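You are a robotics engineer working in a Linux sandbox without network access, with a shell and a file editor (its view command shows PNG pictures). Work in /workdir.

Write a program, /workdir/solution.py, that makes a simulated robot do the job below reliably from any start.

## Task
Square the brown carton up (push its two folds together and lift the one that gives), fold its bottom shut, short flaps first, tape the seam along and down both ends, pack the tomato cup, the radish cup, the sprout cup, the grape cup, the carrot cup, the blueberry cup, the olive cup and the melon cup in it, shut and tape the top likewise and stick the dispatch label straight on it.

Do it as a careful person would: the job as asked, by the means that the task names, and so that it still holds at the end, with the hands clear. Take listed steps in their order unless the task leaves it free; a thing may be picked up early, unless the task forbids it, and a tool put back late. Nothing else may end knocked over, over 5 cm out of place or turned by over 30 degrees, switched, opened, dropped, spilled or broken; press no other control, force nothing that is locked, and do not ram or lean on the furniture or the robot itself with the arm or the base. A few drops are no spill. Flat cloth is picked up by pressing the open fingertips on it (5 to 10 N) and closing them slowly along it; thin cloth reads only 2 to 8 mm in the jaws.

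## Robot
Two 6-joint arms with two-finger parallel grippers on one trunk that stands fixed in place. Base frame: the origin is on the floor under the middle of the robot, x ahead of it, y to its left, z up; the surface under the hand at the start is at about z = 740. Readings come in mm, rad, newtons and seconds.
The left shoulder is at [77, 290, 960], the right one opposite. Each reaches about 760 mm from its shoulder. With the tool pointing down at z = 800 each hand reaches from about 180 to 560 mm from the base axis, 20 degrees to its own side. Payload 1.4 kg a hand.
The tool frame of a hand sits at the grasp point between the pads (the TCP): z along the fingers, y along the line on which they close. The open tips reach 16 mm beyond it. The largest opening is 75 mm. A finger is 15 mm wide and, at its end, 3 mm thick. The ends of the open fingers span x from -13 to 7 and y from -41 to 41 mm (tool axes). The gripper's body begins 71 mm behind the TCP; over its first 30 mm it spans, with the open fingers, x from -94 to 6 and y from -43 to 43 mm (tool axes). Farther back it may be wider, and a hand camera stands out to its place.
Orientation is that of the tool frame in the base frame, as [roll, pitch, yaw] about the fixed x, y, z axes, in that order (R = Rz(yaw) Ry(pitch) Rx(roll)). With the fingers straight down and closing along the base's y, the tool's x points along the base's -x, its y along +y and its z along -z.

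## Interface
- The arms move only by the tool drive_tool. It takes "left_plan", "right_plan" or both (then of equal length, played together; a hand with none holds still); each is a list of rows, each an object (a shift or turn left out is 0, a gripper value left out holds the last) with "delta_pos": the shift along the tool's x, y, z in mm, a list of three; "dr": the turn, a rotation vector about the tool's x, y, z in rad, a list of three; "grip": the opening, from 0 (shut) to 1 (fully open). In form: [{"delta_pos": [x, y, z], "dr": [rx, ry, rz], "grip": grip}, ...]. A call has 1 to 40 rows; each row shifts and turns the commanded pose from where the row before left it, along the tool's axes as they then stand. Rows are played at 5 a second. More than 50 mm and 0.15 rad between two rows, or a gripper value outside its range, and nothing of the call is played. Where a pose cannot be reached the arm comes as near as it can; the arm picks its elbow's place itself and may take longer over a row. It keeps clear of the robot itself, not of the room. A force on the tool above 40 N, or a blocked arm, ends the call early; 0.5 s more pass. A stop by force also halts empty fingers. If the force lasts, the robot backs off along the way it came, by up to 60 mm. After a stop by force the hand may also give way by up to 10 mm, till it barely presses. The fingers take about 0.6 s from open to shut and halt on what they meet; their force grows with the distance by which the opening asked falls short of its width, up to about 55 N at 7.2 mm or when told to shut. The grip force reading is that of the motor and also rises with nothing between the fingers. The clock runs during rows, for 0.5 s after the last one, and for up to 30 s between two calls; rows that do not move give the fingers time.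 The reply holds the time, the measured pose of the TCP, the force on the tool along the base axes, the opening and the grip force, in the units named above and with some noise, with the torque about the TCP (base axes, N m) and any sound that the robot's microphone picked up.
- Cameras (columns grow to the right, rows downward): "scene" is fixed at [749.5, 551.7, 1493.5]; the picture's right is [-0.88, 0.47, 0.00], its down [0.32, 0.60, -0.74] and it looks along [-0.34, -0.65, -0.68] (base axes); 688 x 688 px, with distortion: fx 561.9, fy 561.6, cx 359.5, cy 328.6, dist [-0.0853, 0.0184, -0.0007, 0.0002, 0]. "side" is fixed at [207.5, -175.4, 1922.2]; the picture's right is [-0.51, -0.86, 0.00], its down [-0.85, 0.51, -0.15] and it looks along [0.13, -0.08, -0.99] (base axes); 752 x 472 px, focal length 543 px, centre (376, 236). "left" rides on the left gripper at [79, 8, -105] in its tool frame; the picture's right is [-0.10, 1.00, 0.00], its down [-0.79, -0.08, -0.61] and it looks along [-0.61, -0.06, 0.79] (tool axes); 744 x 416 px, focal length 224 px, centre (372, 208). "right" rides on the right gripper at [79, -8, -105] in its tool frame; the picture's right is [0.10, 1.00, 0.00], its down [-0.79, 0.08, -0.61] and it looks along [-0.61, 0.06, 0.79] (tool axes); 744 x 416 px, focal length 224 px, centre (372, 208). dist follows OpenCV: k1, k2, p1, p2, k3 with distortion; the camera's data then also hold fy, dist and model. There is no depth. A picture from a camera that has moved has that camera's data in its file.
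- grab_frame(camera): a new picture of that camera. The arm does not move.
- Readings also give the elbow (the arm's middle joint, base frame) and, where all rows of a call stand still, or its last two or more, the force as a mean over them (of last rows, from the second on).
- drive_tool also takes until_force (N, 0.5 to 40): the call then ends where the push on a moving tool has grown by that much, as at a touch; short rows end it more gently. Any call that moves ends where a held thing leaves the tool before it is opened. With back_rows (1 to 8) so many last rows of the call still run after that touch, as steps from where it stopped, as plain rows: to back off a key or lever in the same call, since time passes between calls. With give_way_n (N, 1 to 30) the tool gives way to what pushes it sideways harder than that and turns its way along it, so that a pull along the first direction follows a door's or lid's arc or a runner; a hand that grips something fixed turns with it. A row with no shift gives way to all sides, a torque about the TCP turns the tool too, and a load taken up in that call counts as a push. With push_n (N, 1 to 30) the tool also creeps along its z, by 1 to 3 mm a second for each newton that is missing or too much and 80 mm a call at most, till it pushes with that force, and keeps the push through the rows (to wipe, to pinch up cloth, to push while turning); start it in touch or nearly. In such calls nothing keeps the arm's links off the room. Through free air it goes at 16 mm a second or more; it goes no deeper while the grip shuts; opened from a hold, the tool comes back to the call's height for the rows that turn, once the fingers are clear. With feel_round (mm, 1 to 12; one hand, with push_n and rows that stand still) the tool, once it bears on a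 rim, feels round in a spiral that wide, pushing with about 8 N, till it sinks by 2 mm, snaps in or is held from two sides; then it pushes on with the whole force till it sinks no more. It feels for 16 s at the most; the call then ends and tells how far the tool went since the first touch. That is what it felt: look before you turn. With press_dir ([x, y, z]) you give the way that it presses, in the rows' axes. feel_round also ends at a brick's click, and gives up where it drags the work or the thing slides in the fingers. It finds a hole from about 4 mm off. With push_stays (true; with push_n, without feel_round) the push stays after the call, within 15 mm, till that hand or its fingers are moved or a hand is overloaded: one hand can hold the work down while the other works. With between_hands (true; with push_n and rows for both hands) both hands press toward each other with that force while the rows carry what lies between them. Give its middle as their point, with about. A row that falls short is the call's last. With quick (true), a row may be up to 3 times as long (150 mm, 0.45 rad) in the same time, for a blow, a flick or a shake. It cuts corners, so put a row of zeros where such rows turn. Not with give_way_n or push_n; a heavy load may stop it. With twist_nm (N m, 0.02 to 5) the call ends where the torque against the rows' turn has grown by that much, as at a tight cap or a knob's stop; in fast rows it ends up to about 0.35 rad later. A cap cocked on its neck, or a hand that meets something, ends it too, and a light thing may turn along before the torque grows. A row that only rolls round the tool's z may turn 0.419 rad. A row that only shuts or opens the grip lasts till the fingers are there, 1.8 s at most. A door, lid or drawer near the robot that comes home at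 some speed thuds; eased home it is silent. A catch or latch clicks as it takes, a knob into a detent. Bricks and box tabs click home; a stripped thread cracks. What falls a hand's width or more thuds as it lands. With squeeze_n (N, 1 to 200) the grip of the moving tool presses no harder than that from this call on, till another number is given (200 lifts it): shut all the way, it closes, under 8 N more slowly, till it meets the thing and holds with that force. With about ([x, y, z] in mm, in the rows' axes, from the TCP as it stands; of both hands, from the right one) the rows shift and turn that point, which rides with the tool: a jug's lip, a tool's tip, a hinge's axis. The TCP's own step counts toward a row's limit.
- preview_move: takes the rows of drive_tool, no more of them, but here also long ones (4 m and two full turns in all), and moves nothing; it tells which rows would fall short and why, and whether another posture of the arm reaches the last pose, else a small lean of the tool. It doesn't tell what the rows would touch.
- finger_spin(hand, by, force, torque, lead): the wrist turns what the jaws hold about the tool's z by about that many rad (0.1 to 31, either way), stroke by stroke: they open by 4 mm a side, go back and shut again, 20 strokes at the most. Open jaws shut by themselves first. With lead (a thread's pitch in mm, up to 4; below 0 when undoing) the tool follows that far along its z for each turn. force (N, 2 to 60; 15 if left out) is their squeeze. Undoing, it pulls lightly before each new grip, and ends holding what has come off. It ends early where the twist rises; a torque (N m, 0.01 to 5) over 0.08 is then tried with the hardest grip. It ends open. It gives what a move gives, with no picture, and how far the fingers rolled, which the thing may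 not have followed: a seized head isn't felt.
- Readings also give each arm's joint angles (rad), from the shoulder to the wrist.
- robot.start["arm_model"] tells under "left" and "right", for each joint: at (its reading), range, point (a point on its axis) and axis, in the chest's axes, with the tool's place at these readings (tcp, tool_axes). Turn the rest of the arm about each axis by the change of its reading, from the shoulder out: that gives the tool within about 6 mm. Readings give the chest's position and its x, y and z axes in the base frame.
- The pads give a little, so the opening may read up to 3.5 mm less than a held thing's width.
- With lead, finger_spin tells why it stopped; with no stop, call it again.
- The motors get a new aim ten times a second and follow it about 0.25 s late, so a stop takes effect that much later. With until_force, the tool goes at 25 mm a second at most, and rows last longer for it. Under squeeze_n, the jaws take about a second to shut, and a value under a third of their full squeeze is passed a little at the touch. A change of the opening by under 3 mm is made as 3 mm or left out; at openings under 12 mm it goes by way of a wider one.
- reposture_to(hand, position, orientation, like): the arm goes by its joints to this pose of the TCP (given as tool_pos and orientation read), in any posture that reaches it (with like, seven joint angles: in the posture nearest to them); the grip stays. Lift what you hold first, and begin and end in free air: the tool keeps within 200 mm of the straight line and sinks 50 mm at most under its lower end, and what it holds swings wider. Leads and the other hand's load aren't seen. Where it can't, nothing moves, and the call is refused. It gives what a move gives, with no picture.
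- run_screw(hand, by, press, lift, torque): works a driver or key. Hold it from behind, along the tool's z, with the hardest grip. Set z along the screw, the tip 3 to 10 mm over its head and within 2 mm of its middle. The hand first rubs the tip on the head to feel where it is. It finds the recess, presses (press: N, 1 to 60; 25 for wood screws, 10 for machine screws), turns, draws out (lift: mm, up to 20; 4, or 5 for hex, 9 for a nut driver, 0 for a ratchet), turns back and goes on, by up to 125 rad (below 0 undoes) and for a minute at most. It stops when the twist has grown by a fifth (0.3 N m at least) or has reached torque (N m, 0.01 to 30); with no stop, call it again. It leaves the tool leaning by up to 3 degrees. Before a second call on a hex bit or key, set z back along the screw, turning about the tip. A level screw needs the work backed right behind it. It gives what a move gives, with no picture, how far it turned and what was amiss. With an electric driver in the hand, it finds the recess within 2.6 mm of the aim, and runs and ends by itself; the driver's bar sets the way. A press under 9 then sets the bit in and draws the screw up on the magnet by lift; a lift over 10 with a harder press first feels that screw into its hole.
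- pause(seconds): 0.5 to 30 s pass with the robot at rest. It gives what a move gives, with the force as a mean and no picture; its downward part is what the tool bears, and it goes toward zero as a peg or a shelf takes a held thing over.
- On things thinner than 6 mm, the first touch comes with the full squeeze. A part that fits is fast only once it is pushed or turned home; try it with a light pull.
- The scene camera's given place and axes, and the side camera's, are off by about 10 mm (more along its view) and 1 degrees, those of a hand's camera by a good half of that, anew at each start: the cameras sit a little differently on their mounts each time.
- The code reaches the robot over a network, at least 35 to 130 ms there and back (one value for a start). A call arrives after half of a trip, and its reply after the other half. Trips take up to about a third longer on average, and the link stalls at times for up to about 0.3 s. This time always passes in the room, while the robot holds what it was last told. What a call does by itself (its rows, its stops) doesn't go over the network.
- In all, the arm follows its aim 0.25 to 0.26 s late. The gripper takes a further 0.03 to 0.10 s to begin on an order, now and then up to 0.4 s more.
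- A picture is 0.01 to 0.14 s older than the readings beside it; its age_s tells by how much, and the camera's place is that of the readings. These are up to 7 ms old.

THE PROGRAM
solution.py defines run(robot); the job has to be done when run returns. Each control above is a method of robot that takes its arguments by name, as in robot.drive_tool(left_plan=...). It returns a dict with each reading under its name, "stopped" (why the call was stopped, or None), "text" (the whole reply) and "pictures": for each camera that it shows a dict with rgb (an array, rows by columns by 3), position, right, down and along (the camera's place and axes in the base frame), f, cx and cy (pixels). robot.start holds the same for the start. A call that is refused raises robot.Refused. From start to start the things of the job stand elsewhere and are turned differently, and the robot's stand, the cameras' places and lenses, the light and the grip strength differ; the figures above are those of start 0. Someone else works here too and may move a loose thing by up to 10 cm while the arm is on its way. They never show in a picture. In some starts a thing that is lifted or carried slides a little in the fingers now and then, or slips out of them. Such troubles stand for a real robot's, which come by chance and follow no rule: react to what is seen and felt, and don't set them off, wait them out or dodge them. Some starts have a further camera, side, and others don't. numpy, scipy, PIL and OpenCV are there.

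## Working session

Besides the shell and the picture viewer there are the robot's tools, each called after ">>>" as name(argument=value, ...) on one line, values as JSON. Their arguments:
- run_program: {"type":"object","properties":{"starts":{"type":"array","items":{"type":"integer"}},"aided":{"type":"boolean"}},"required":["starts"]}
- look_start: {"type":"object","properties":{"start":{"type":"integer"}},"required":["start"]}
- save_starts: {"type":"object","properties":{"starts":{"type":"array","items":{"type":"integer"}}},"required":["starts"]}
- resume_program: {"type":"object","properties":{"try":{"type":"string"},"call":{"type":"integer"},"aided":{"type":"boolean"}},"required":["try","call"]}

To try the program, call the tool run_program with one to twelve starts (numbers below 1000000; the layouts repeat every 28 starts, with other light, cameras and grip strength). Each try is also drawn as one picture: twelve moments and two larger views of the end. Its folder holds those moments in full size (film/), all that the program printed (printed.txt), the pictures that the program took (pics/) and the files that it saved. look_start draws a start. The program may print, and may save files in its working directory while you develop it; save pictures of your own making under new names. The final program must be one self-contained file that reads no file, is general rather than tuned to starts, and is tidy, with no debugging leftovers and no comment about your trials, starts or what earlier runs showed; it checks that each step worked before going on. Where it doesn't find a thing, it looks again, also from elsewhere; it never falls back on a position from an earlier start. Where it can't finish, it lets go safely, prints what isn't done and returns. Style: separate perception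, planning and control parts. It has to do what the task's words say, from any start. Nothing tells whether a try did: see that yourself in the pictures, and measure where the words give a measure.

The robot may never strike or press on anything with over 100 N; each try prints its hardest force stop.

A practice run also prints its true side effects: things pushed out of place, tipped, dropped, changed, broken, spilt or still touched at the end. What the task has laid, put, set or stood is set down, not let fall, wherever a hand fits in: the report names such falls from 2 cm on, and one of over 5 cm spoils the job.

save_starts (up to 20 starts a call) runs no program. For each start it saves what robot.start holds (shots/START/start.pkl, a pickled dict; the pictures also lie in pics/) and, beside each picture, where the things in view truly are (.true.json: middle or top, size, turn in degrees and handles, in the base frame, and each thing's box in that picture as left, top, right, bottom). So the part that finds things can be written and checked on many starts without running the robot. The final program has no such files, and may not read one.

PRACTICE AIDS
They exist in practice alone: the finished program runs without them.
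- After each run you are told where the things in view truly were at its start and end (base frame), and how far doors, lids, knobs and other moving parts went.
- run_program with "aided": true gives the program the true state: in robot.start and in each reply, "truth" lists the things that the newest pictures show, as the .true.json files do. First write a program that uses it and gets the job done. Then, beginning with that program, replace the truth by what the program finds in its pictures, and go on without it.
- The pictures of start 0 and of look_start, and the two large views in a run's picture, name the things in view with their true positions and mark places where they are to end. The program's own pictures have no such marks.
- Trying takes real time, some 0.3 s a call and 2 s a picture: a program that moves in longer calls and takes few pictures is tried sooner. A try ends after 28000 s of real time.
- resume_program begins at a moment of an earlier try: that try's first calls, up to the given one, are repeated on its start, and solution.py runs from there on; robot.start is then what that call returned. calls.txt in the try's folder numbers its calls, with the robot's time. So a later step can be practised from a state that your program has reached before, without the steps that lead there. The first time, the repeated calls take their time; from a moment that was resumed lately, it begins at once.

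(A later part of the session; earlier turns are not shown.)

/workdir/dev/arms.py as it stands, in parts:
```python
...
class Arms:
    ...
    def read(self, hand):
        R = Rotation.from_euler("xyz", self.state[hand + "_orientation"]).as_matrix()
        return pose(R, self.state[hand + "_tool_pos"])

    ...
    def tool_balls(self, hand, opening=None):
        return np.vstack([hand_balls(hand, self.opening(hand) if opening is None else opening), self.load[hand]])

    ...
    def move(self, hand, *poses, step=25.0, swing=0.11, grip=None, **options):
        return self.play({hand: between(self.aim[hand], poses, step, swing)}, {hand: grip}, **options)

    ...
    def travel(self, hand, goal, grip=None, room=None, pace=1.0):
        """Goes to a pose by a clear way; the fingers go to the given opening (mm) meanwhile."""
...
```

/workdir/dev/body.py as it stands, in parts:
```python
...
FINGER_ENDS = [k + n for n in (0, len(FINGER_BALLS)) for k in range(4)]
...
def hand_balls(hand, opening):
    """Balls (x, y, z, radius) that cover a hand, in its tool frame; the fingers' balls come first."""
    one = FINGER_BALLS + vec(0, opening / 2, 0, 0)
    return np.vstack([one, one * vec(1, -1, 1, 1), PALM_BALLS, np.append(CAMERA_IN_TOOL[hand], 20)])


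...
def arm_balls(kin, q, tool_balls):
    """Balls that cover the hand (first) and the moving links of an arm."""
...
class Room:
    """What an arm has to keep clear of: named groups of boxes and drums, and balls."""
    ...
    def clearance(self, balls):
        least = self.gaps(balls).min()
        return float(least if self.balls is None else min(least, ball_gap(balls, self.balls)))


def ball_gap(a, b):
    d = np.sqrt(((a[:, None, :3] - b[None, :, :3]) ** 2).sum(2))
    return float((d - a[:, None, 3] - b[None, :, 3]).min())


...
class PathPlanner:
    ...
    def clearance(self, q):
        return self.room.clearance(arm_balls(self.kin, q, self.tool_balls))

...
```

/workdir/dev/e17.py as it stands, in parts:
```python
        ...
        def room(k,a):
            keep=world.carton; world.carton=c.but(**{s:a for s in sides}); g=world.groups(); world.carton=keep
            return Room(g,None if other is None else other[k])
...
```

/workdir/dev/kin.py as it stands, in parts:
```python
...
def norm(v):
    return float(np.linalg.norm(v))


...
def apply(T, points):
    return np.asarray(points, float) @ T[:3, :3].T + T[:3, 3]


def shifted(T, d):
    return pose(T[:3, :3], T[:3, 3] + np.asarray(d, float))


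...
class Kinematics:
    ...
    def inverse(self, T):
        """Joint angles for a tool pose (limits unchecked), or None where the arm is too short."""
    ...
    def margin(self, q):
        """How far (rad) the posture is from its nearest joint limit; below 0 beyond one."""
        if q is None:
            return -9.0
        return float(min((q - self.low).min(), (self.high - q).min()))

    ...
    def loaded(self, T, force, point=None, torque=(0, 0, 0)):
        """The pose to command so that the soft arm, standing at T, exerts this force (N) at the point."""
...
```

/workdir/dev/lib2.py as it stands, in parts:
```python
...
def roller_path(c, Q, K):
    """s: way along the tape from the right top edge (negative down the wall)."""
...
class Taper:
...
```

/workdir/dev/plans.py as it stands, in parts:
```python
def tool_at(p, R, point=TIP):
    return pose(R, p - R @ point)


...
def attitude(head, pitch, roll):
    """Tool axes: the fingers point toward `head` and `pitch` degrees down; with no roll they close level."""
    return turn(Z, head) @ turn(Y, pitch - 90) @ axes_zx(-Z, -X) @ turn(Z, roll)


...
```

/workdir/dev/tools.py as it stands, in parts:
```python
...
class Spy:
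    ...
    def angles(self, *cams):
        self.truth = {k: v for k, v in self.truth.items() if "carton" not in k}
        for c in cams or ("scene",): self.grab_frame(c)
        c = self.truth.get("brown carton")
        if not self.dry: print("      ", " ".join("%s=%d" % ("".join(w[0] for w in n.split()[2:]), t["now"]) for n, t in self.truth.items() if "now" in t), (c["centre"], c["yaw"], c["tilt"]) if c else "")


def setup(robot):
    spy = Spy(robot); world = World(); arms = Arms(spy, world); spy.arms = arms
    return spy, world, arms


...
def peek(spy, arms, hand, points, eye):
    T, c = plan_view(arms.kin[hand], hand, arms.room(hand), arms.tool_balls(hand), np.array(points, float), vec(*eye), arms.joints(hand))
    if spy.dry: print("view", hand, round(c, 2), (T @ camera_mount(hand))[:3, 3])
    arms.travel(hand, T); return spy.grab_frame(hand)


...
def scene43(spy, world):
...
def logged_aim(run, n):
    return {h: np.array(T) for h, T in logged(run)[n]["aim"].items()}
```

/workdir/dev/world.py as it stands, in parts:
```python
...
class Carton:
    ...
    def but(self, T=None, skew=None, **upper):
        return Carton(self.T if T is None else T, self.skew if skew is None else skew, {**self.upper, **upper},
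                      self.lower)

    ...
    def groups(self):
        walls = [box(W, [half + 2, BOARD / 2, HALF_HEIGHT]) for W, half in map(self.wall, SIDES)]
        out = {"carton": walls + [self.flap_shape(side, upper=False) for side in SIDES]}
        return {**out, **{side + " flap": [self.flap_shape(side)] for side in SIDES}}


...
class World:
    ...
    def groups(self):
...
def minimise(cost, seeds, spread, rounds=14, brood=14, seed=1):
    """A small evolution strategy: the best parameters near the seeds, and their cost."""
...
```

```bash
cd /workdir && cat dev/tools.py dev/lib2.py dev/e25.py dev/e22.py mk.sh dry.sh
```

```text
# ------------------------------------------------------------- dev tools
import sys, pickle, os
np.set_printoptions(precision=1, suppress=True, linewidth=220)
MODEL = {'arm_model': {'left': {'at': [0.54681, 0.28187, 0.0, 1.52646, 1.32959, 1.56364, 0.54262], 'range': [[-2.58309, 3.01942], [-1.53589, 2.05949], [0.0, 0.0], [0.03491, 3.05433], [-1.53589, 1.53589], [0.03491, 3.10669], [-2.05949, 2.05949]], 'point': [[60.0, 300.0, -40.9], [77.1, 289.6, 0.0], [77.1, 289.6, 0.0], [139.8, 251.4, 253.6], [355.3, 120.2, 254.2], [389.3, 99.6, 180.4], [355.5, 119.8, 144.9]], 'axis': [[0.0, 0.0, -1.0], [0.5199, 0.8542, 0.0], [0.0, 0.0, 0.0], [0.5199, 0.8542, 0.0], [0.5199, 0.8542, 0.0], [0.8542, -0.5199, 0.0037], [0.0006, 0.008, 1.0]], 'slides': [False, False, False, False, False, False, False], 'tcp': [311.4, 119.0, 14.0], 'tool_axes': [[-1.0, 0.0043, 0.0005], [0.0042, 1.0, -0.008], [-0.0006, -0.008, -1.0]]}, 'right': {'at': [0.31608, 0.28152, 0.0, 1.52699, 1.32837, 1.57464, 0.31137], 'range': [[-2.58309, 3.01942], [-1.53589, 2.05949], [0.0, 0.0], [0.03491, 3.05433], [-1.53589, 1.53589], [0.03491, 3.10669], [-2.05949, 2.05949]], 'point': [[60.0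, -300.0, -40.9], [79.0, -293.8, 0.0], [79.0, -293.8, 0.0], [148.7, -271.0, 253.6], [388.4, -192.6, 254.3], [426.3, -180.2, 180.4], [389.0, -192.6, 145.0]], 'axis': [[0.0, 0.0, 1.0], [-0.3108, 0.9505, 0.0], [0.0, 0.0, 0.0], [-0.3108, 0.9505, 0.0], [-0.3108, 0.9505, 0.0], [-0.9505, -0.3108, -0.0047], [0.0057, -0.0022, -1.0]], 'slides': [False, False, False, False, False, False, False], 'tcp': [345.7, -193.1, 13.7], 'tool_axes': [[-1.0, -0.0048, -0.0057], [-0.0047, 1.0, -0.0022], [0.0057, -0.0022, -1.0]]}}, 'chest axes': [[1.0, 0.0, 0.0], [0.0, 1.0, 0.0], [0.0, 0.0, 1.0]], 'chest position': [0.0, 0.0, 960.0]}

class Spy:
    """Dev wrapper round the robot: logs calls, keeps the newest truth."""
    def __init__(self, robot):
        self.r = robot; self.Refused = robot.Refused; self.calls = 0
        self.start = dict(robot.start)
        if "arm_model" not in self.start: self.start.update(MODEL)
        self.truth = {}; self.note(robot.start); self.dry = type(robot).__name__ == 'Fake'; self.verbose = not self.dry; self.arms = None
    def note(self, r):
        self.fresh = {t["name"]: t for t in r.get("truth", []) or []}
        self.truth.update(self.fresh)
    def grab_frame(self, camera):
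        r = self.r.grab_frame(camera=camera); self.calls += 1; self.note(r)
        with open("log.txt", "a") as o: o.write(repr({"t": self.arms.state["t"] if self.arms else 0, "truth": list(self.truth.values()), "n": -1}) + "\n")
        return r
    def preview_move(self, **k):
        self.calls += 1; return self.r.preview_move(**k)
    def pause(self, **k):
        self.calls += 1; return self.r.pause(**k)
    def drive_tool(self, **k):
        r = self.r.drive_tool(**k); self.calls += 1
        f = sys._getframe(1)
        while f.f_code.co_name in ("play", "move", "both", "grip") and f.f_back: f = f.f_back
        tag = f.f_code.co_name
        if tag == "travel": tag = f.f_back.f_code.co_name + ">"; f = f.f_back
        s = "%3d %5.1f %-16s" % (self.calls, r["t"], "%s:%d" % (tag[:12], f.f_lineno))
        for h in HANDS:
            if h + "_plan" in k and self.arms:
                T = pose(Rotation.from_euler("xyz", r[h + "_orientation"]).as_matrix(), r[h + "_tool_pos"]); A = self.arms.aim[h]
                s += " %s%s e%s a%.0f F%s o%.1f" % (h[0].upper(), np.round(T[:3, 3]).astype(int), np.round(T[:3, 3] - A[:3, 3]).astype(int), math.degrees(gap(T, A)[1]), np.round(r[h + "_ft_force"]).astype(int), r[h + "_opening"])
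        extra = [l for l in r["text"].split("\n") if l.strip() and not l.startswith(("t:", "left_", "right_", "stops so", "stopped in", "chest", "left joints", "right joints", "truth", "hardest"))]
        s += " " + (r["stopped"] or "")[:70] + " | ".join(extra)[:130]
        if self.verbose or r["stopped"] or extra: print(s)
        with open("log.txt", "a") as o:
            o.write(repr({"n": self.calls, "tag": tag, "aim": {h: self.arms.aim[h].tolist() for h in HANDS} if self.arms else None, "s": {a: v for a, v in r.items() if a not in ("pictures",)}}) + "\n")
        return r
    def angles(self, *cams):
        self.truth = {k: v for k, v in self.truth.items() if "carton" not in k}
        for c in cams or ("scene",): self.grab_frame(c)
        c = self.truth.get("brown carton")
        if not self.dry: print("      ", " ".join("%s=%d" % ("".join(w[0] for w in n.split()[2:]), t["now"]) for n, t in self.truth.items() if "now" in t), (c["centre"], c["yaw"], c["tilt"]) if c else "")


def setup(robot):
    spy = Spy(robot); world = World(); arms = Arms(spy, world); spy.arms = arms
    return spy, world, arms


def truth_things(spy, world):
    for n, t in spy.truth.items():
        if n.endswith(" cup"): world.cups[n] = vec(*t["centre"]) - Z * 30
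        elif n == "dispatch label": world.label = pose(turn(Z, t["yaw"]), t["centre"])
        elif n == "red tape gun" and t["centre"][2] < 775: world.gun = pose(turn(Z, t["yaw"]), t["handles"][0])



def carton_parts(spy):
    for n,t in spy.truth.items():
        if 'carton' in n: print('   ',n[12:],{k:v for k,v in t.items() if k in('centre','top','now','yaw','tilt')})


def down(p, yaw=0, tilt=0):
    return pose(turn(Z, yaw) @ turn(Y, -tilt) @ axes_zx(-Z, -X), p)


def move_cup(spy, world, arms, hand, name, to, yaw=0):
    p = world.cups[name]
    arms.travel(hand, down(p + Z * 110, yaw), grip=75)
    arms.move(hand, down(p + Z * 42, yaw), step=15)
    arms.grip(hand, 0, squeeze_n=12); del world.cups[name]
    arms.move(hand, down(p + Z * 140, yaw), down(vec(*to, 880), yaw), down(vec(*to, 783), yaw), step=20)
    arms.grip(hand, 75); arms.move(hand, down(vec(*to, 870), yaw)); world.cups[name] = vec(*to, 740)


def peek(spy, arms, hand, points, eye):
    T, c = plan_view(arms.kin[hand], hand, arms.room(hand), arms.tool_balls(hand), np.array(points, float), vec(*eye), arms.joints(hand))
    if spy.dry: print("view", hand, round(c, 2), (T @ camera_mount(hand))[:3, 3])
    arms.travel(hand, T); return spy.grab_frame(hand)


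def felt(arms, h, point=TIP):
    K = arms.kin[h]; T = arms.read(h); q = K.inverse(T); a = K.inverse(arms.aim[h])
    if q is None or a is None: return vec(0, 0, 0)
    J = K.jacobian(q, apply(T, point))[:3].T / 1000; w = 1 / np.array([1.5, 2, 1.5, .15, .1, .1])
    return np.linalg.lstsq(J * w[:, None], (a - q) * K.STIFFNESS * w, rcond=None)[0]


def why(kin, T, room, tool_balls, skip=None):
    q = kin.inverse(T)
    if q is None: return "unreachable"
    b = arm_balls(kin, q, tool_balls); g = room.gaps(b)
    if skip is not None: g[:, skip] = 999
    s, k = np.unravel_index(g.argmin(), g.shape); m = np.minimum(q - kin.low, kin.high - q)
    other = "" if room.balls is None else " arm %.0f" % ball_gap(b, room.balls)
    return "j%d %.2f %s/b%d %.0f%s" % (m.argmin(), m.min(), room.names[s], k, g.min(), other)


def scene37(spy, world):
    spy.grab_frame('scene'); truth_things(spy,world)
    world.gun=pose(turn(Z,10),[365,-367,769])
    world.cups={'a':vec(343,474,740),'b':vec(418,387,740),'c':vec(473,492,740),'d':vec(620,210,740),'e':vec(569,384,740)}
    c=spy.truth['brown carton']; ex=heading(c['yaw'])
    world.carton=Carton(pose(axes_zx(cross(ex,Z),ex),vec(*c['centre'][:2],829)+ex*6),86)


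def room_with(arms, hand, carton):
    keep=arms.world.carton; arms.world.carton=carton; r=arms.room(hand); arms.world.carton=keep; return r


def scene43(spy, world):
    spy.grab_frame('scene'); truth_things(spy,world)
    world.gun=pose(turn(Z,10),[365,-367,769])
    world.cups={'a':vec(343,474,740),'b':vec(418,387,740),'c':vec(473,492,740),'d':vec(620,210,740),'e':vec(569,384,740)}
    c=spy.truth['brown carton']; ex=heading(c['yaw'])
    k=[t['now'] if 'back' not in n else 180-t['now'] for n,t in spy.truth.items() if n.endswith(' wall') and 'now' in t]; k=k[0] if k else 90
    world.carton=Carton(pose(turn(Z,c['yaw']),vec(*c['centre'][:2],874)+cross(Z,ex)*(2+85*sind(k))+ex*85*cosd(k)),k)


def logged(run):
    import glob
    return {d["n"]: d for d in map(eval, open(glob.glob("/workdir/runs/%03d_*" % run)[0] + "/log.txt")) if d["n"] > 0}


def logged_aim(run, n):
    return {h: np.array(T) for h, T in logged(run)[n]["aim"].items()}


HOOK_KEYS = np.array([[0, 35, 11, 0, 56, 20], [45, 35, 11, 0, 56, 20], [60, 36, 8, 25, 44, 16], [90, 36, 0, 80, 14, 4],
                      [120, 28, 0, 90, 14, 0], [155, 16, 0, 90, 14, 0]], float)


def hook_pose(carton, hand, angle, off=0.0, radius=63.0):
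    lean, tilt, roll, opening, aside = (np.interp(angle, HOOK_KEYS[:, 0], column) for column in HOOK_KEYS.T[1:])
    inward, away = -carton.wall(hand)[0][:3, 1], carton.T[:3, 1]
    R = axes_zx((inward * sind(lean) - Z * cosd(lean)) * cosd(tilt) + away * sind(tilt), -away * cosd(roll) - inward * sind(roll))
    point = vec(0, opening / 2 if hand == "left" else -opening / 2, 15)
    F = carton.flap(hand, angle)
    place = apply(F, [-aside, BOARD / 2 + off, radius])
    return tool_at(place, R, point), place, -F[:3, 1], opening


def press_through(spy, arms, steps, F0, lo=2, hi=10, fixed=None, soft=True):
    """steps: list of {hand: (pose, place, normal, opening)}"""
    F=dict(F0) if isinstance(F0,dict) else {h:F0 for h in steps[0]}; fixed=fixed or {}
    for k,st in enumerate(steps):
      for rep in range(4):
        aim=lambda h,f: arms.kin[h].loaded(st[h][0],fixed[h] if h in fixed else st[h][2]*f,st[h][1])
        arms.both([[aim(h,F[h]*(0.5 if k==0 and soft else 1)) for h in HANDS]],step=8,swing=0.08,grips={h:st[h][3] for h in HANDS})
        s=''; worst=0
        for h in HANDS:
            T,place,n,_=st[h]; pt=apply(inv(T),place); d=place-apply(arms.read(h),pt)
            give=(apply(aim(h,1),pt)-place)@n
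            s+=' %s F%.1f lag %.0f'%(h[0],F[h],d@n)
            if k and h not in fixed: F[h]=float(np.clip(F[h]+0.7*(d@n)/(give+0.4),lo,hi)); worst=max(worst,d@n)
        if not spy.dry: print(k,s,end='')
        spy.angles('scene')
        kk=[t['now'] for n,t in spy.truth.items() if n.endswith('t wall')]
        if kk and abs(kk[0]-90)>25: raise Trouble('collapse')
        if worst<5: break
    return F


def check(arms, steps, carts, skip=FINGER_ENDS):
    for st,c in zip(steps,carts):
        if min(arms.kin[h].slack(st[h][0]) for h in HANDS)<-5: print('unreach',[(st[h][0][:3,3],arms.kin[h].slack(st[h][0])) for h in HANDS]); continue
        b={h:arm_balls(arms.kin[h],arms.kin[h].inverse(st[h][0]),hand_balls(h,st[h][3])) for h in HANDS}
        g=room_with(arms,'left',c).groups
        print('   ',[why(arms.kin[h],st[h][0],Room(g),hand_balls(h,st[h][3]),skip) for h in HANDS],round(ball_gap(b['left'],b['right'])))


def fold_short(spy,world,arms,angles,hold):
    c=world.carton
    steps=[{h:hook_pose(c,h,a) for h in HANDS} for a in angles]
    if spy.dry: check(arms,steps,[c.but(left=a,right=a) for a in angles])
    for h in HANDS: arms.travel(h,hook_pose(c,h,0,30,70)[0],grip=56)
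    press_through(spy,arms,steps,5)
    arms.state=spy.pause(seconds=hold)
    arms.both([[st[h][0] for h in HANDS] for st,a in list(zip(steps,angles))[-2::-1] if a>=90],step=15)
    arms.both([[shifted(steps[angles.index(90)][h][0],Z*z+c.T[:3,0]*s*x) for h,s in zip(HANDS,(-1,1))] for z,x in ((30,10),(70,70))]); spy.angles('scene')


def long_pose(carton, hand, side, angle, off=0.0, radius=68.0, aside=0.0):
    """Closed fingers that come from the hand's own side; the far flap is drawn by their flat side."""
    inward, away = -carton.wall(hand)[0][:3, 1], carton.T[:3, 1]
    lean, tilt = (np.interp(angle, [45, 90], [40, 33]), np.interp(angle, [0, 60], [14, 6])) if side == "far" else (36, 30)
    R = axes_zx((inward * sind(lean) - Z * cosd(lean)) * cosd(tilt) + away * sind(tilt), -away - inward * np.interp(angle, [36, 64, 78, 90], [0, 0.7, 2, 20]) if side == "far" else -inward * 0.3 - away)
    F = carton.flap(side, angle)
    place, normal = apply(F, [0, BOARD / 2 + off, radius]) - inward * aside, F[:3, 1]
    up = F[:3, :3].T @ R @ vec(0.06, 0, -1)
    point = vec(3, 0, 14)
    if up[1] < 0:
        point, place = point + vec(0.06, 0, -1) * (FLAP - radius) / up[2], place + F[:3, 2] * (FLAP - radius)
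        normal = F[:3, :3] @ unit([0, up[2], -up[1]])
    return tool_at(place, R, point), place, -normal, 0


def gun_at(p, d, beta):
    u = -(d * cosd(beta) + Z * sind(beta))
    v = -d * sind(beta) + Z * cosd(beta)
    R = np.column_stack([u, v, cross(u, v)])
    return pose(R, p - R @ ROLLER)


def gun_grasp(kind, gam, at, w=0):
    return pose(axes_zy(-Z * cosd(gam) + X * sind(gam), Y if kind == "P" else -Y), [at, 0, w])


def hold_pose(c, lean=58, up=0.0):
    ex=c.T[:3,0]
    R=axes_zx(ex*sind(lean)-Z*cosd(lean),Z)
    place=apply(c.T,[-123,0,HALF_HEIGHT+2+up])
    return tool_at(place,R,vec(-31,0,-12)),place


def flat_pose(c, side, angle, alpha, head, lateral, up=0.0, opening=34.0, s=42.0, flip=1):
    """The back of the lower finger, tilted by alpha toward the way of folding, lies on the flap's edge."""
    fold = -c.wall(side)[0][:3, 1]
    n = -Z * cosd(alpha) + fold * sind(alpha)
    t = heading(head); t = unit(t - n * (t @ n))
    R = axes_zy(t * cosd(18) + n * sind(18), n * flip)
    place = apply(c.flap(side, angle), [0, 2, FLAP]) + c.T[:3, 0] * lateral + Z * up
    return tool_at(place, R, vec(-3 - 0.25 * s, flip * (opening / 2 + 3 + 0.33 * s), 16 - s)), place, n, opening


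def gun_truth(spy):
    t = spy.truth["red tape gun"]
    return pose(turn(Z, t["yaw"]), t["handles"][0])


def flat_fold(spy,arms,c,side,keys,head,lat,back=()):
    h='left'; K=arms.kin[h]
    arms.travel(h,flat_pose(c,side,0,keys[0][1],head,lat,30,flip=-1)[0],grip=34)
    for a,al,F in keys:
        T,p,n,_=flat_pose(c,side,a,al,head,lat,8 if a<40 else 0,flip=-1)
        arms.move(h,K.loaded(T,n*F,p),step=8,swing=0.08)
    spy.angles('scene')
    if back:
        arms.state=spy.pause(seconds=6)
        arms.move(h,*[flat_pose(c,side,a,al,head,lat,up,flip=-1)[0] for a,al,up in back],step=12); spy.angles('scene')


def fetch_gun(spy,world,arms):
    h='right'; G0=world.gun; world.gun=None
    P=gun_grasp('P',0,10,0); Q=gun_grasp('Q',0,40,0)
    arms.travel(h,shifted(G0@P,Z*120),grip=52); arms.move(h,G0@P); arms.grip(h,0,2,squeeze_n=200)
    G1=pose(turn(Z,52),[310,-425,769])
    arms.move(h,shifted(G0@P,Z*40),shifted(G1@P,Z*40),G1@P,step=15); arms.grip(h,52,2)
    arms.move(h,shifted(G1@P,Z*110)); spy.grab_frame('right')
    if not spy.dry: G1=gun_truth(spy); print(G1[:3,3],bearing(G1[:3,0]))
    return G1


def take_gun(spy,world,arms,G1):
    h='right'; Q=gun_grasp('Q',0,40,0)
    arms.travel(h,shifted(G1@Q,Z*110)); arms.move(h,G1@Q); arms.grip(h,0,2); print(arms.opening(h))
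    arms.move(h,shifted(G1@Q,Z*100),step=15); arms.load[h]=placed(inv(Q),GUN_BALLS)
    return Q


def roller_path(c, Q, K):
    """s: way along the tape from the right top edge (negative down the wall)."""
    ex = c.T[:3, 0]; top, end = HALF_HEIGHT + 2, HALF_LENGTH + BOARD
    def at(kind, s, beta, F=0.0, off=0.0):
        if kind == 'right': p, n = vec(end, 0, top - s), X
        elif kind == 'rc': p, n = vec(end, 0, top), X * cosd(s) + Z * sind(s)
        elif kind == 'top': p, n = vec(s, 0, top), Z
        elif kind == 'lc': p, n = vec(-end, 0, top), Z * cosd(s) - X * sind(s)
        else: p, n = vec(-end, 0, top - s), -X
        p, n = apply(c.T, p + n * (ROLLER_RADIUS + off)), c.T[:3, :3] @ n
        return K.loaded(gun_at(p, -ex, beta) @ Q, -n * F, p), p
    return at


def gun_true(t, guess):
    from scipy.optimize import least_squares
    def G(p): return pose(rot(p[3:]) @ guess[:3, :3], guess[:3, 3] + p[:3])
    def res(p):
        g = G(p); u = g[:3, 0]
        return np.r_[g[:3, 3] - t['handles'][0], apply(g, [93.2, 17.5, 0]) - t['centre'], wrap(bearing(u) - t['yaw']) * min(1, norm(u[:2]) * 3 + 0.2),
                     math.degrees(math.acos(g[2, 2])) - t['tilt'], p[3:] * 3]
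    return G(least_squares(res, np.zeros(6), x_scale=[1, 1, 1, .01, .01, .01]).x)


class Taper:
    def __init__(self,spy,world,arms,c):
        self.spy,self.arms,self.c=spy,arms,c; self.Q=gun_grasp('Q',0,40,0); self.K=arms.kin['right']; self.off=vec(0,0,0)
        arms.load['right']=placed(inv(self.Q),GUN_BALLS)
    def go(self,kind,s,beta,F=0.0,off=0.0,snap=(),step=8):
        spy,arms,c=self.spy,self.arms,self.c
        T0,p=roller_path(c,self.Q,self.K)(kind,s,beta,0,off); T1,p1=roller_path(c,self.Q,self.K)(kind,s,beta,0,off+1)
        arms.move('right',self.K.loaded(shifted(T0,-self.off),(p-p1)*F,p),step=step,swing=0.06)
        G0=arms.read('right')@inv(self.Q); spy.truth.pop('red tape gun',None)
        spy.truth={k:v for k,v in spy.truth.items() if 'carton' not in k}
        for cam in ('scene',)+tuple(snap): spy.grab_frame(cam)
        if spy.dry: return
        t=spy.truth.get('red tape gun'); k=spy.truth.get('brown carton')
        if t and k:
            G=gun_true(t,G0); self.off=apply(G,ROLLER)-apply(G0,ROLLER)
            self.c=c=c.but(pose(turn(Z,k['yaw']),vec(*k['centre'])+heading(k['yaw']+90)*87))
            print((kind,s,beta,F),'true',apply(inv(c.T),apply(G,ROLLER)),'b%.0f'%math.degrees(math.atan2(-G[2,0],G[2,1])),'felt',felt(arms,'right',apply(inv(self.Q),ROLLER)),k['centre'][:2],[v['now'] for n,v in spy.truth.items() if 'bottom' in n and ('back' in n or 'front' in n)])



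def run(robot):
    spy,world,arms=setup(robot); spy.verbose=False
    scene43(spy,world); c=world.carton=world.carton.but(left=95,right=95,near=90,far=90); world.gun=None
    arms.aim.update(logged_aim(59,43))
    arms.move('left',shifted(arms.aim['left'],-Z*10),step=5)
    go=Taper(spy,world,arms,c).go
    go('right',70,100,0,12); go('right',70,100,0,4); go('right',70,100,3); go('right',70,100,7); go('right',50,100,7)
    go('right',50,115,7); go('right',30,115,7);  go('right',30,130,7); go('right',5,130,7,snap=['side'])
    go('rc',30,115,5); go('rc',75,100,2,4); go('top',120,90,0,2); go('top',115,85,9); go('top',80,80,9); go('top',40,75,9,snap=['side'])
    arms.move('left',shifted(arms.read('left'),Z*15),shifted(arms.read('left'),Z*50+Y*150),step=12)
    peek(spy,arms,'left',apply(c.T,[[129,0,50],[0,0,50]]),apply(c.T,[-20,150,170]))
    go('top',10,75,7,snap=['left']); go('top',-20,75,5,snap=['left'])

def run(robot):
    spy,world,arms=setup(robot); spy.verbose=False
    scene43(spy,world); c=world.carton=world.carton.but(left=95,right=95); ex=c.T[:3,0]
    G1=fetch_gun(spy,world,arms)
    arms.travel('right',down(vec(250,-430,950),0))
    T=c.T@end_grip('left',(0,-20),-50,25,15); arms.travel('left',T,grip=75); arms.move('left',shifted(T,ex*110),step=8); arms.move('left',shifted(T,ex*80))
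    if spy.dry: c=world.carton=c.but(shifted(c.T,ex*95))
    else: scene43(spy,world); c=world.carton=world.carton.but(left=95,right=95)
    world.gun=None
    flat_fold(spy,arms,c,'near',[(0,16,3),(8,16,8),(20,15,10),(35,12,9),(50,8,8),(65,2,8),(78,-4,8),(90,-6,10)],-35,-65,[(78,-4,0),(60,0,0),(50,3,15),(50,3,70)])
    c=world.carton=c.but(near=50)
    flat_fold(spy,arms,c,'far',[(0,18,3),(8,18,8),(20,17,10),(35,15,9),(50,12,8),(65,7,11),(78,3,15),(90,0,18)],-35,-65)
    if not spy.dry: scene43(spy,world)
    c=world.carton=world.carton.but(left=95,right=95,near=90,far=90); world.gun=None; h='right'; K=arms.kin[h]
    Q=take_gun(spy,world,arms,G1)
    d=-c.T[:3,0]
    if spy.dry:
        for x,z,bs in ((143,-5,(80,90,100,110,120,130)),(0,64,(30,50,70,90)),(-143,-30,(0,15,30,45,60))):
            for b in bs: print(x,z,b,why(K,gun_at(apply(c.T,[x,0,z]),d,b)@Q,Room(world.groups()),arms.tool_balls(h,22),[45,46]))
    arms.travel(h,gun_at(apply(c.T,[175,0,-5]),d,100)@Q); spy.angles('scene','side','right','left')
    print(spy.truth.get('red tape gun'))
#!/bin/bash
# usage: mk.sh exp.py  -> solution.py = kin body world arms tools + exp
cd /workdir; cat dev/kin.py dev/body.py dev/world.py dev/arms.py dev/plans.py dev/tools.py "$@" > solution.py; python3 -m py_compile solution.py
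#!/bin/bash
# dry.sh RUN CALL [lines]: dry run, shows warnings and the verdict
cd /workdir; python3 dev/fake.py $1 $2 > tmp/dry.txt 2>&1; rc=$?
grep -v "^$" tmp/dry.txt | grep "!!" | cut -c1-200 | head -5; tail -n ${3:-0} tmp/dry.txt | cut -c1-220
if [ $rc = 0 ]; then echo DRY OK; else grep -v '^ *[~^]*$' tmp/dry.txt | tail -n 6 | cut -c1-200; echo DRY FAIL; fi
```

```bash
cd /workdir && cat runs/063_start11/printed.txt | cut -c1-220 | tail -30; ls runs/063_start11/pics | tail -8; cat mont.py; cat dev/fake.py
```

```text
('right', 70, 100, 0) true [159.5 -13.5 -29.1] b99 felt [ 6.3  2.6 -5.1] [318.0, -87.0] [90.8, 90.9]
('right', 70, 100, 0) true [150.6   0.4 -18.6] b98 felt [ 8.4  3.7 -7.7] [318.0, -87.0] [90.8, 90.9]
('right', 70, 100, 3) true [143.3  -1.5 -18.6] b99 felt [ 8.7  6.6 -8. ] [318.0, -87.0] [90.8, 90.9]
('right', 70, 100, 7) true [141.5  -6.3 -17.7] b100 felt [ 10.7  11.6 -10. ] [318.0, -87.0] [90.8, 90.9]
('right', 50, 100, 7) true [141.6  -5.6  -3.7] b99 felt [ 12.3  12.2 -11. ] [318.0, -87.0] [90.8, 90.9]
('right', 50, 115, 7) true [143.6   2.7  -4.4] b114 felt [ 5.2 10.6 -2.5] [318.0, -87.0] [90.8, 90.9]
 15 252.8 go:1076          R[ 424 -324 1062] e[  4 -20   6] a10 F[ 1 -3 -8] o21.8 heard: rip
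('right', 30, 115, 7) true [144.   -3.4  17.4] b114 felt [ 4.5 10.6 -3. ] [318.0, -87.0] [90.8, 90.9]
('right', 30, 130, 7) true [143.7   5.9  23.6] b130 felt [ 1.3  8.6 -0.2] [318.0, -87.0] [90.8, 90.9]
 19 256.4 go:1076          R[ 422 -363 1056] e[  6 -21  12] a10 F[ 3 -6 -7] o21.8 heard: rip
('right', 5, 130, 7) true [144.2  -2.4  47.6] b130 felt [ 2.7 10.2 -2. ] [318.0, -87.0] [90.8, 90.9]
 22 258.7 go:1076          R[ 416 -316 1101] e[-1 -5 19] a4 F[ 0 -2 -4] o21.8 heard: rip
('rc', 30, 115, 5) true [123.  -14.3  63.6] b118 felt [ 4.5  5.8 -6.2] [318.0, -87.0] [90.8, 90.9]
('rc', 75, 100, 2) true [137.  -19.7  59.6] b98 felt [ 4.5  2.8 -4.2] [318.0, -87.0] [90.8, 90.9]
('top', 120, 90, 0) true [126.3  -8.5  65.6] b87 felt [ 11.1   3.6 -10.4] [318.0, -87.0] [90.8, 90.9]
 28 265.0 go:1076          R[ 416 -208 1104] e[-5 -2  4] a3 F[-4 -5 -8] o21.8 heard: snap
('top', 115, 85, 9) true [141.7 -40.5  31.7] b76 felt [ 2.5  2.1 -4.7] [318.0, -87.0] [90.8, 90.9]
('top', 80, 80, 9) true [141.2 -43.6  33.2] b63 felt [-3.2  6.2 -0.2] [318.0, -87.0] [90.8, 90.9]
('top', 40, 75, 9) true [134.1 -35.2  57.2] b50 felt [-4.1  9.5 -9.7] [318.0, -87.0] [90.8, 90.9]
('top', 10, 75, 7) true [143.6  -2.   42.6] b66 felt [-11.9   3.4   0.6] [316.0, 38.0] [90.4, 90.4]
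 41 283.5 go:1076          R[ 400   19 1123] e[-11 -72  -2] a19 F[ -4 -32 -10] o21.8 right hand out of reach, approached as far as the arm can: row 18 (row 18: the arm would meet the other arm; short by 4.0 mm and 0
('top', -20, 75, 5) true [134.6 -28.7  62.5] b61 felt [0. 0. 0.] [317.0, 89.0] [90.3, 90.3]
258_scene.json
258_scene.png
259_left.json
259_left.png
261_scene.json
261_scene.png
262_left.json
262_left.png
import sys,glob,cv2,numpy as np,os
# mont.py run pattern [cols] [scale] [first:last]
run=sys.argv[1]
if run=='last': run=sorted(glob.glob('runs/*'),key=os.path.getmtime)[-1]
elif not os.path.isdir(run): run=glob.glob(f'runs/{int(run):03d}_*')[0]
pats=sys.argv[2].split(',')
fs=sorted(f for p in pats for f in glob.glob(f'{run}/pics/*{p}*.png') if not os.path.basename(f).startswith('000'))
cols=int(sys.argv[3]) if len(sys.argv)>3 else 2
sc=float(sys.argv[4]) if len(sys.argv)>4 else 1
if len(sys.argv)>5 and sys.argv[5]!=':':
    a,b=sys.argv[5].split(':'); fs=fs[int(a) if a else None:int(b) if b else None]
crop=[int(v) for v in sys.argv[6].split(',')] if len(sys.argv)>6 else None
ims=[]
for f in fs:
    im=cv2.imread(f)
    if crop: im=im[crop[1]:crop[3],crop[0]:crop[2]]
    im=cv2.resize(im,None,fx=sc,fy=sc,interpolation=cv2.INTER_AREA if sc<1 else cv2.INTER_CUBIC)
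    cv2.putText(im,os.path.basename(f)[:-4],(4,14),0,0.5,(0,255,255),1); ims.append(im)
H=max(i.shape[0] for i in ims);W=max(i.shape[1] for i in ims)
rows=(len(ims)+cols-1)//cols
out=np.zeros((rows*H,cols*W,3),np.uint8)
for k,i in enumerate(ims): out[k//cols*H:k//cols*H+i.shape[0],k%cols*W:k%cols*W+i.shape[1]]=i
cv2.imwrite('tmp/m.png',out); print(run,len(ims),out.shape)
"""python3 dev/fake.py RUN CALL  (or: start N) - dry run of solution.py on an ideal arm"""
import sys,glob,os,pickle,runpy,numpy as np
sys.path.insert(0,'tmp')
G={'__name__':'sol'}; exec(compile(open('solution.py').read(),'solution.py','exec'),G); globals().update({k:v for k,v in G.items() if k not in('__name__','run')})
from lay import truth
class Fake:
    class Refused(Exception): pass
    dry=True
    def __init__(self,state,tr):
        self.start=dict(state,truth=tr); self.s={k:v for k,v in state.items() if k!='pictures'}; self.tr=tr
        self.kin={h:Kinematics(state if 'arm_model' in state else MODEL,h) for h in HANDS}
        self.T={h:pose(Rotation.from_euler('xyz',state[h+'_orientation']).as_matrix(),state[h+'_tool_pos']) for h in HANDS}
    def grab_frame(self,camera): return dict(self.s,truth=self.tr,pictures={camera:None})
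    def pause(self,**k): return dict(self.s)
    def drive_tool(self,**k):
        txt=''
        for h in HANDS:
            m=9
            for r in k.get(h+'_plan',[]):
                assert norm(r['delta_pos'])<=50 and norm(r['dr'])<=0.15
                self.T[h]=self.T[h]@pose(rot(r['dr']),r['delta_pos']); q=self.kin[h].inverse(self.T[h]); m=min(m,self.kin[h].margin(q))
                if 'grip' in r: self.s[h+'_opening']=r['grip']*75
                if q is not None: self.s[h+'_joint angles']=np.insert(q,2,0).tolist()
            if m<0.08: txt+=f'!! {h} margin {m:.2f} q={np.round(q,2).tolist() if q is not None else None}\n'
            self.s[h+'_tool_pos']=self.T[h][:3,3].tolist(); self.s[h+'_orientation']=Rotation.from_matrix(self.T[h][:3,:3]).as_euler('xyz').tolist(); self.s[h+'_ft_force']=[0,0,0]
            self.s['t']+=0.25+0.2*len(k.get(h+'_plan',[]))/(1+('left_plan' in k and 'right_plan' in k))
        self.s.update(text=txt,stopped=None); return dict(self.s)
if sys.argv[1]=='start':
    st=pickle.load(open(f'shots/{sys.argv[2]}/start.pkl','rb')); tr=list(truth(int(sys.argv[2])).values())
else:
    run=glob.glob(f'runs/{int(sys.argv[1]):03d}_*')[0]; t=float(open(run+'/calls.txt').read().split('\n')[int(sys.argv[2])-1].split()[1])
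    L=[eval(l,{'array':np.array,'np':np}) for l in open(run+'/log.txt')]
    st=[d['s'] for d in L if 's' in d and d['s']['t']<=t+0.06][-1]
    tr=[d['truth'] for d in L if 'truth' in d and d['t']<=t+0.06]
    tr=tr[-1] if tr else list(truth(int(run.split('start')[1])).values())
os.makedirs('tmp/dry',exist_ok=True); os.chdir('tmp/dry'); open('log.txt','w').close()
G['run'](Fake(st,tr))
```

View /workdir/start0/pics/000_scene.png

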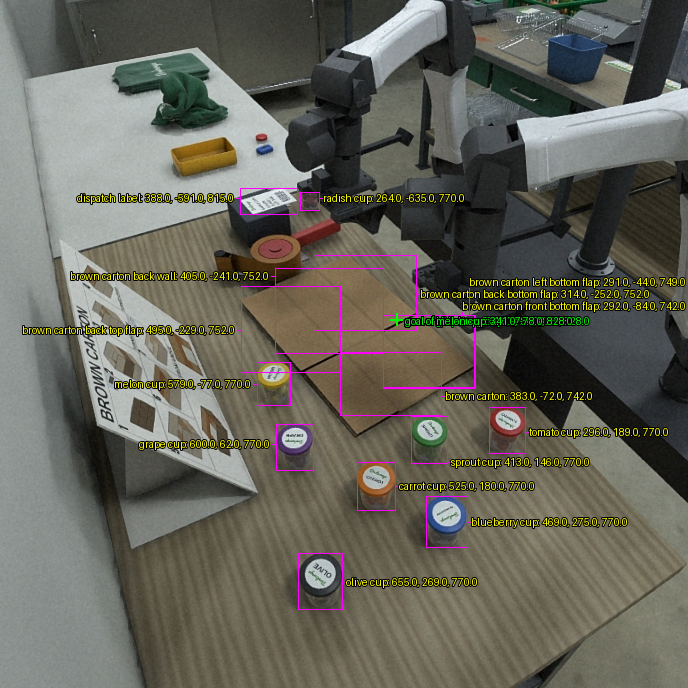

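```bash
cd /workdir && ls runs/063_start11/pics | tr '\n' ' ' | cut -c1-900; ls runs/063_start11 runs/063_start11/film; python3 mont.py 63 scene 4 1.0 6:14 200,120,520,440
```

```text
219_left.json 219_left.png 220_scene.json 220_scene.png 223_scene.json 223_scene.png 225_scene.json 225_scene.png 227_scene.json 227_scene.png 229_scene.json 229_scene.png 231_scene.json 231_scene.png 233_scene.json 233_scene.png 235_scene.json 235_scene.png 237_scene.json 237_scene.png 239_scene.json 239_scene.png 240_side.json 240_side.png 242_scene.json 242_scene.png 244_scene.json 244_scene.png 246_scene.json 246_scene.png 248_scene.json 248_scene.png 250_scene.json 250_scene.png 252_scene.json 252_scene.png 253_side.json 253_side.png 256_left.json 256_left.png 258_scene.json 258_scene.png 259_left.json 259_left.png 261_scene.json 261_scene.png 262_left.json 262_left.png 
runs/063_start11:
calls.txt
film
film.png
log.txt
pics
printed.txt
solution.py

runs/063_start11/film:
00_242s.png
01_245s.png
02_246s.png
03_248s.png
04_252s.png
05_255s.png
06_257s.png
07_261s.png
08_265s.png
09_270s.png
10_279s.png
11_284s.png
runs/063_start11 8 (640, 1280, 3)
```

View /workdir/tmp/m.png

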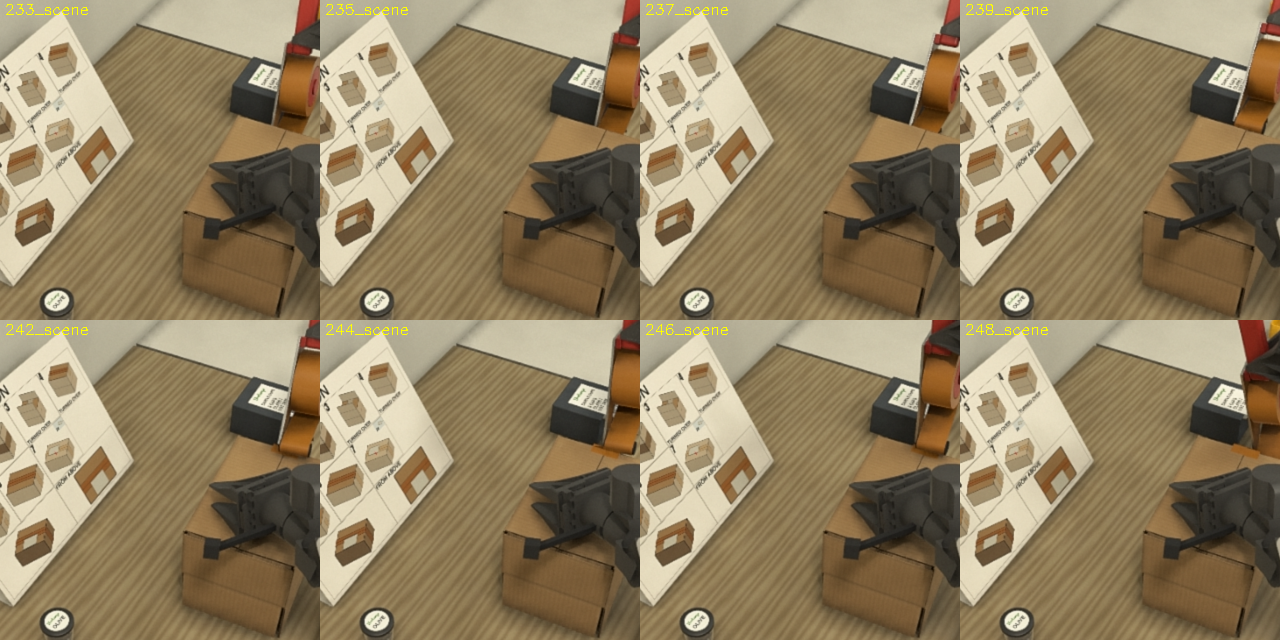

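```bash
cd /workdir && cat tmp/t3.py; sed -n 170,178p runs/059_start11/calls.txt | cut -c1-120
```

```text
exec(open('solution.py').read().split('def run(robot)')[0])
kin={h:Kinematics(MODEL,h) for h in HANDS}; Q=gun_grasp('Q',0,40,0)
gb=np.vstack([hand_balls('right',22),placed(inv(Q),GUN_BALLS)]); lb=hand_balls('left',0)
for z in (874,788):
 for cx,cy,yaw in ((400,-80,-90),(400,-80,-75),(400,-130,-75),(400,-130,-60),(440,-130,-70),(360,-80,-90),(400,-30,-70)):
  c=Carton(pose(turn(Z,yaw),[cx,cy,z]),90).but(left=90,right=90,near=90,far=90)
  if z<800: c.lower={s:90 for s in SIDES}
  room=Room({**FIXED_SHAPES,**c.groups()}); at=roller_path(c,Q,kin['right']); out=''
  for b in (10,25):
    R=[];m=9
    for s in (0,60):
        T=at('left',s,b)[0]; q=kin['right'].inverse(T); m=min(m,kin['right'].margin(q))
        if q is not None: R.append(arm_balls(kin['right'],q,gb))
    if len(R)<2: out+=' | b%d unreachable'%b; continue
    R=np.vstack(R); cl=Room(FIXED_SHAPES).clearance(R)
    def P(p): return tool_at(apply(c.T,[p[3],p[4],50]),attitude(*p[:3]))
    def cost(p,show=False):
        T=P(p); q=kin['left'].inverse(T)
        if q is None: return 9+norm(T[:3,3]-kin['left'].base)/100
        B=arm_balls(kin['left'],q,lb); v=(kin['left'].margin(q),ball_gap(B,R),room.clearance(np.delete(B,FINGER_ENDS,0)))
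        if show: return v
        return max(1-v[0]/0.35,1-v[1]/60,1-v[2]/12)+max(0,abs(p[3])-105)/10+max(0,abs(p[4])-70)/10
    p,v=minimise(cost,[(h,pi,r,x,40) for h in (-90,-45,0) for pi in (60,85) for r in (-60,0,60) for x in (-90,0)],(15,8,20,20,15),rounds=20)
    out+=' | b%d m%.2f cl%.0f L%s %s'%(b,m,cl,p.round().astype(int),np.round(cost(p,True),1))
  print(z,cx,cy,yaw,out)
170 235.7 s drive_tool
171 240.6 s drive_tool
172 241.4 s drive_tool
173 241.5 s grab_frame
174 241.6 s grab_frame
175 241.7 s grab_frame
176 241.8 s grab_frame
```

```bash
cd /workdir && python3 - <<'E'
s=open('dev/lib2.py').read()
s=s.replace("""        T0,p=roller_path(c,self.Q,self.K)(kind,s,beta,0,off); T1,p1=roller_path(c,self.Q,self.K)(kind,s,beta,0,off+1)
        arms.move('right',self.K.loaded(shifted(T0,-self.off),(p-p1)*F,p),step=step,swing=0.06)
""","""        arms.move('right',*[self.aim(*k) for k in list(via)+[(kind,s,beta,F,off)]],step=step,swing=0.06)
""").replace("snap=(),step=8):","snap=(),step=8,via=()):")
s=s.replace("    def go(self,","""    def aim(self,kind,s,beta,F=0.0,off=0.0):
        at=roller_path(self.c,self.Q,self.K); T0,p=at(kind,s,beta,0,off); T1,p1=at(kind,s,beta,0,off+1)
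        return self.K.loaded(shifted(T0,-self.off),(p-p1)*F,p)
    def go(self,""")
s+='''

def plan_brace(arms,c,poses):
    kin=arms.kin; lb=hand_balls('left',0); room=Room(arms.world.groups())
    R=np.vstack([arm_balls(kin['right'],kin['right'].inverse(T),arms.tool_balls('right',22)) for T in poses])
    def P(p): return tool_at(apply(c.T,[p[3],p[4],52]),attitude(*p[:3]))
    def cost(p,show=False):
        T=P(p); q=kin['left'].inverse(T)
        if q is None: return 9+norm(T[:3,3]-kin['left'].base)/100
        B=arm_balls(kin['left'],q,lb); v=(kin['left'].margin(q),ball_gap(B,R),room.clearance(np.delete(B,FINGER_ENDS,0)))
        if show: return v
        return max(1-v[0]/0.35,1-v[1]/60,1-v[2]/12)+max(0,abs(p[3])-105)/10+max(0,abs(p[4])-70)/10+max(0,65-p[1])/40
    p,v=minimise(cost,[(h,pi,r,x,40) for h in (-90,-45,0) for pi in (60,85) for r in (-60,0,60) for x in (-90,0)],(15,8,20,20,15),rounds=20)
    print('brace',p.round(),np.round(cost(p,True),1))
    return P(p)
'''
open('dev/lib2.py','w').write(s)
E
cat > dev/e26.py <<'E'

def run(robot):
    spy,world,arms=setup(robot); spy.verbose=False
    scene43(spy,world); c=world.carton=world.carton.but(left=95,right=95,near=90,far=90); world.gun=None
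    arms.aim.update(logged_aim(59,43))
    arms.move('left',shifted(arms.aim['left'],-Z*10),step=5)
    t=Taper(spy,world,arms,c); go=t.go
    go('right',70,115,0,12); go('right',70,115,0,4); go('right',70,115,6); go('right',35,115,6,step=5)
    go('top',95,100,8,via=[('right',5,115,6),('rc',30,115,5),('top',110,110,5)],step=5)
    go('top',60,85,9,step=5,snap=['left'])
    arms.move('left',shifted(arms.read('left'),Z*15),shifted(arms.read('left'),Z*50+Y*150),step=12)
    peek(spy,arms,'left',apply(c.T,[[129,0,50],[0,0,50]]),apply(c.T,[-150,190,260]))
    go('top',0,65,9,step=6); go('top',-50,50,9,step=6); go('top',-100,35,9,step=6,snap=['left','side'])
    B=plan_brace(arms,t.c,[arms.read('right'),t.aim('left',0,25),t.aim('left',60,25),t.aim('left',60,25,0,40)])
    arms.travel('left',shifted(B,Z*25),grip=0); spy.angles('scene','side')
E
./mk.sh dev/lib2.py dev/e26.py && ./dry.sh 59 176 3
```

```text
    R = rot(self.axes[k] * (q[k] - self.q0[k]))
                            ~^^^
TypeError: 'NoneType' object is not subscriptable
    R=np.vstack([arm_balls(kin['right'],kin['right'].inverse(T),arms.tool_balls('right',22)) for T in poses])
  File "solution.py", line 258, in arm_balls
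    links = kin.chain(q)
  File "solution.py", line 143, in chain
    R = rot(self.axes[k] * (q[k] - self.q0[k]))
TypeError: 'NoneType' object is not subscriptable
DRY FAIL
```

```bash
cd /workdir && sed -i 's/,t.aim(.left.,60,25,0,40)\])/])/' dev/e26.py && sed -i "s/^    B=plan_brace/    if spy.dry: print(t.c.T[:3,3],[(s,b,round(t.K.slack(t.aim('left',s,b,F)),2)) for s in (0,60) for b in (15,25,35,60) for F in (0,7)])\n    B=plan_brace/" dev/e26.py && ./mk.sh dev/lib2.py dev/e26.py && ./dry.sh 59 176 12 | head -8
```

```text
view left 0.35 [ 517.3   98.1 1097.6]
[401.9 -79.1 874. ] [(0, 15, 0.29), (0, 15, 0.21), (0, 25, 0.3), (0, 25, 0.22), (0, 35, 0.32), (0, 35, 0.23), (0, 60, 0.38), (0, 60, 0.3), (60, 15, 0.29), (60, 15, 0.21), (60, 25, 0.3), (60, 25, 0.22), (60, 35, 0.32), (6
brace [-12.  68.  79. -55. -45.] [ 0.6  3.3 30.5]
DRY OK
```

```bash
cd /workdir && sed -i "s/go('top',-100,35,9,step=6,snap/go('top',-110,25,9,step=6,snap/" dev/e26.py && ./mk.sh dev/lib2.py dev/e26.py && ./dry.sh 59 176 2
```

```text
[401.9 -79.1 874. ] [(0, 15, 0.29), (0, 15, 0.21), (0, 25, 0.3), (0, 25, 0.22), (0, 35, 0.32), (0, 35, 0.23), (0, 60, 0.38), (0, 60, 0.3), (60, 15, 0.29), (60, 15, 0.21), (60, 25, 0.3), (60, 25, 0.22), (60, 35, 0.32), (6
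brace [-26.  64.   7. -74. -54.] [ 0.8 30.9 32.9]
DRY OK
```

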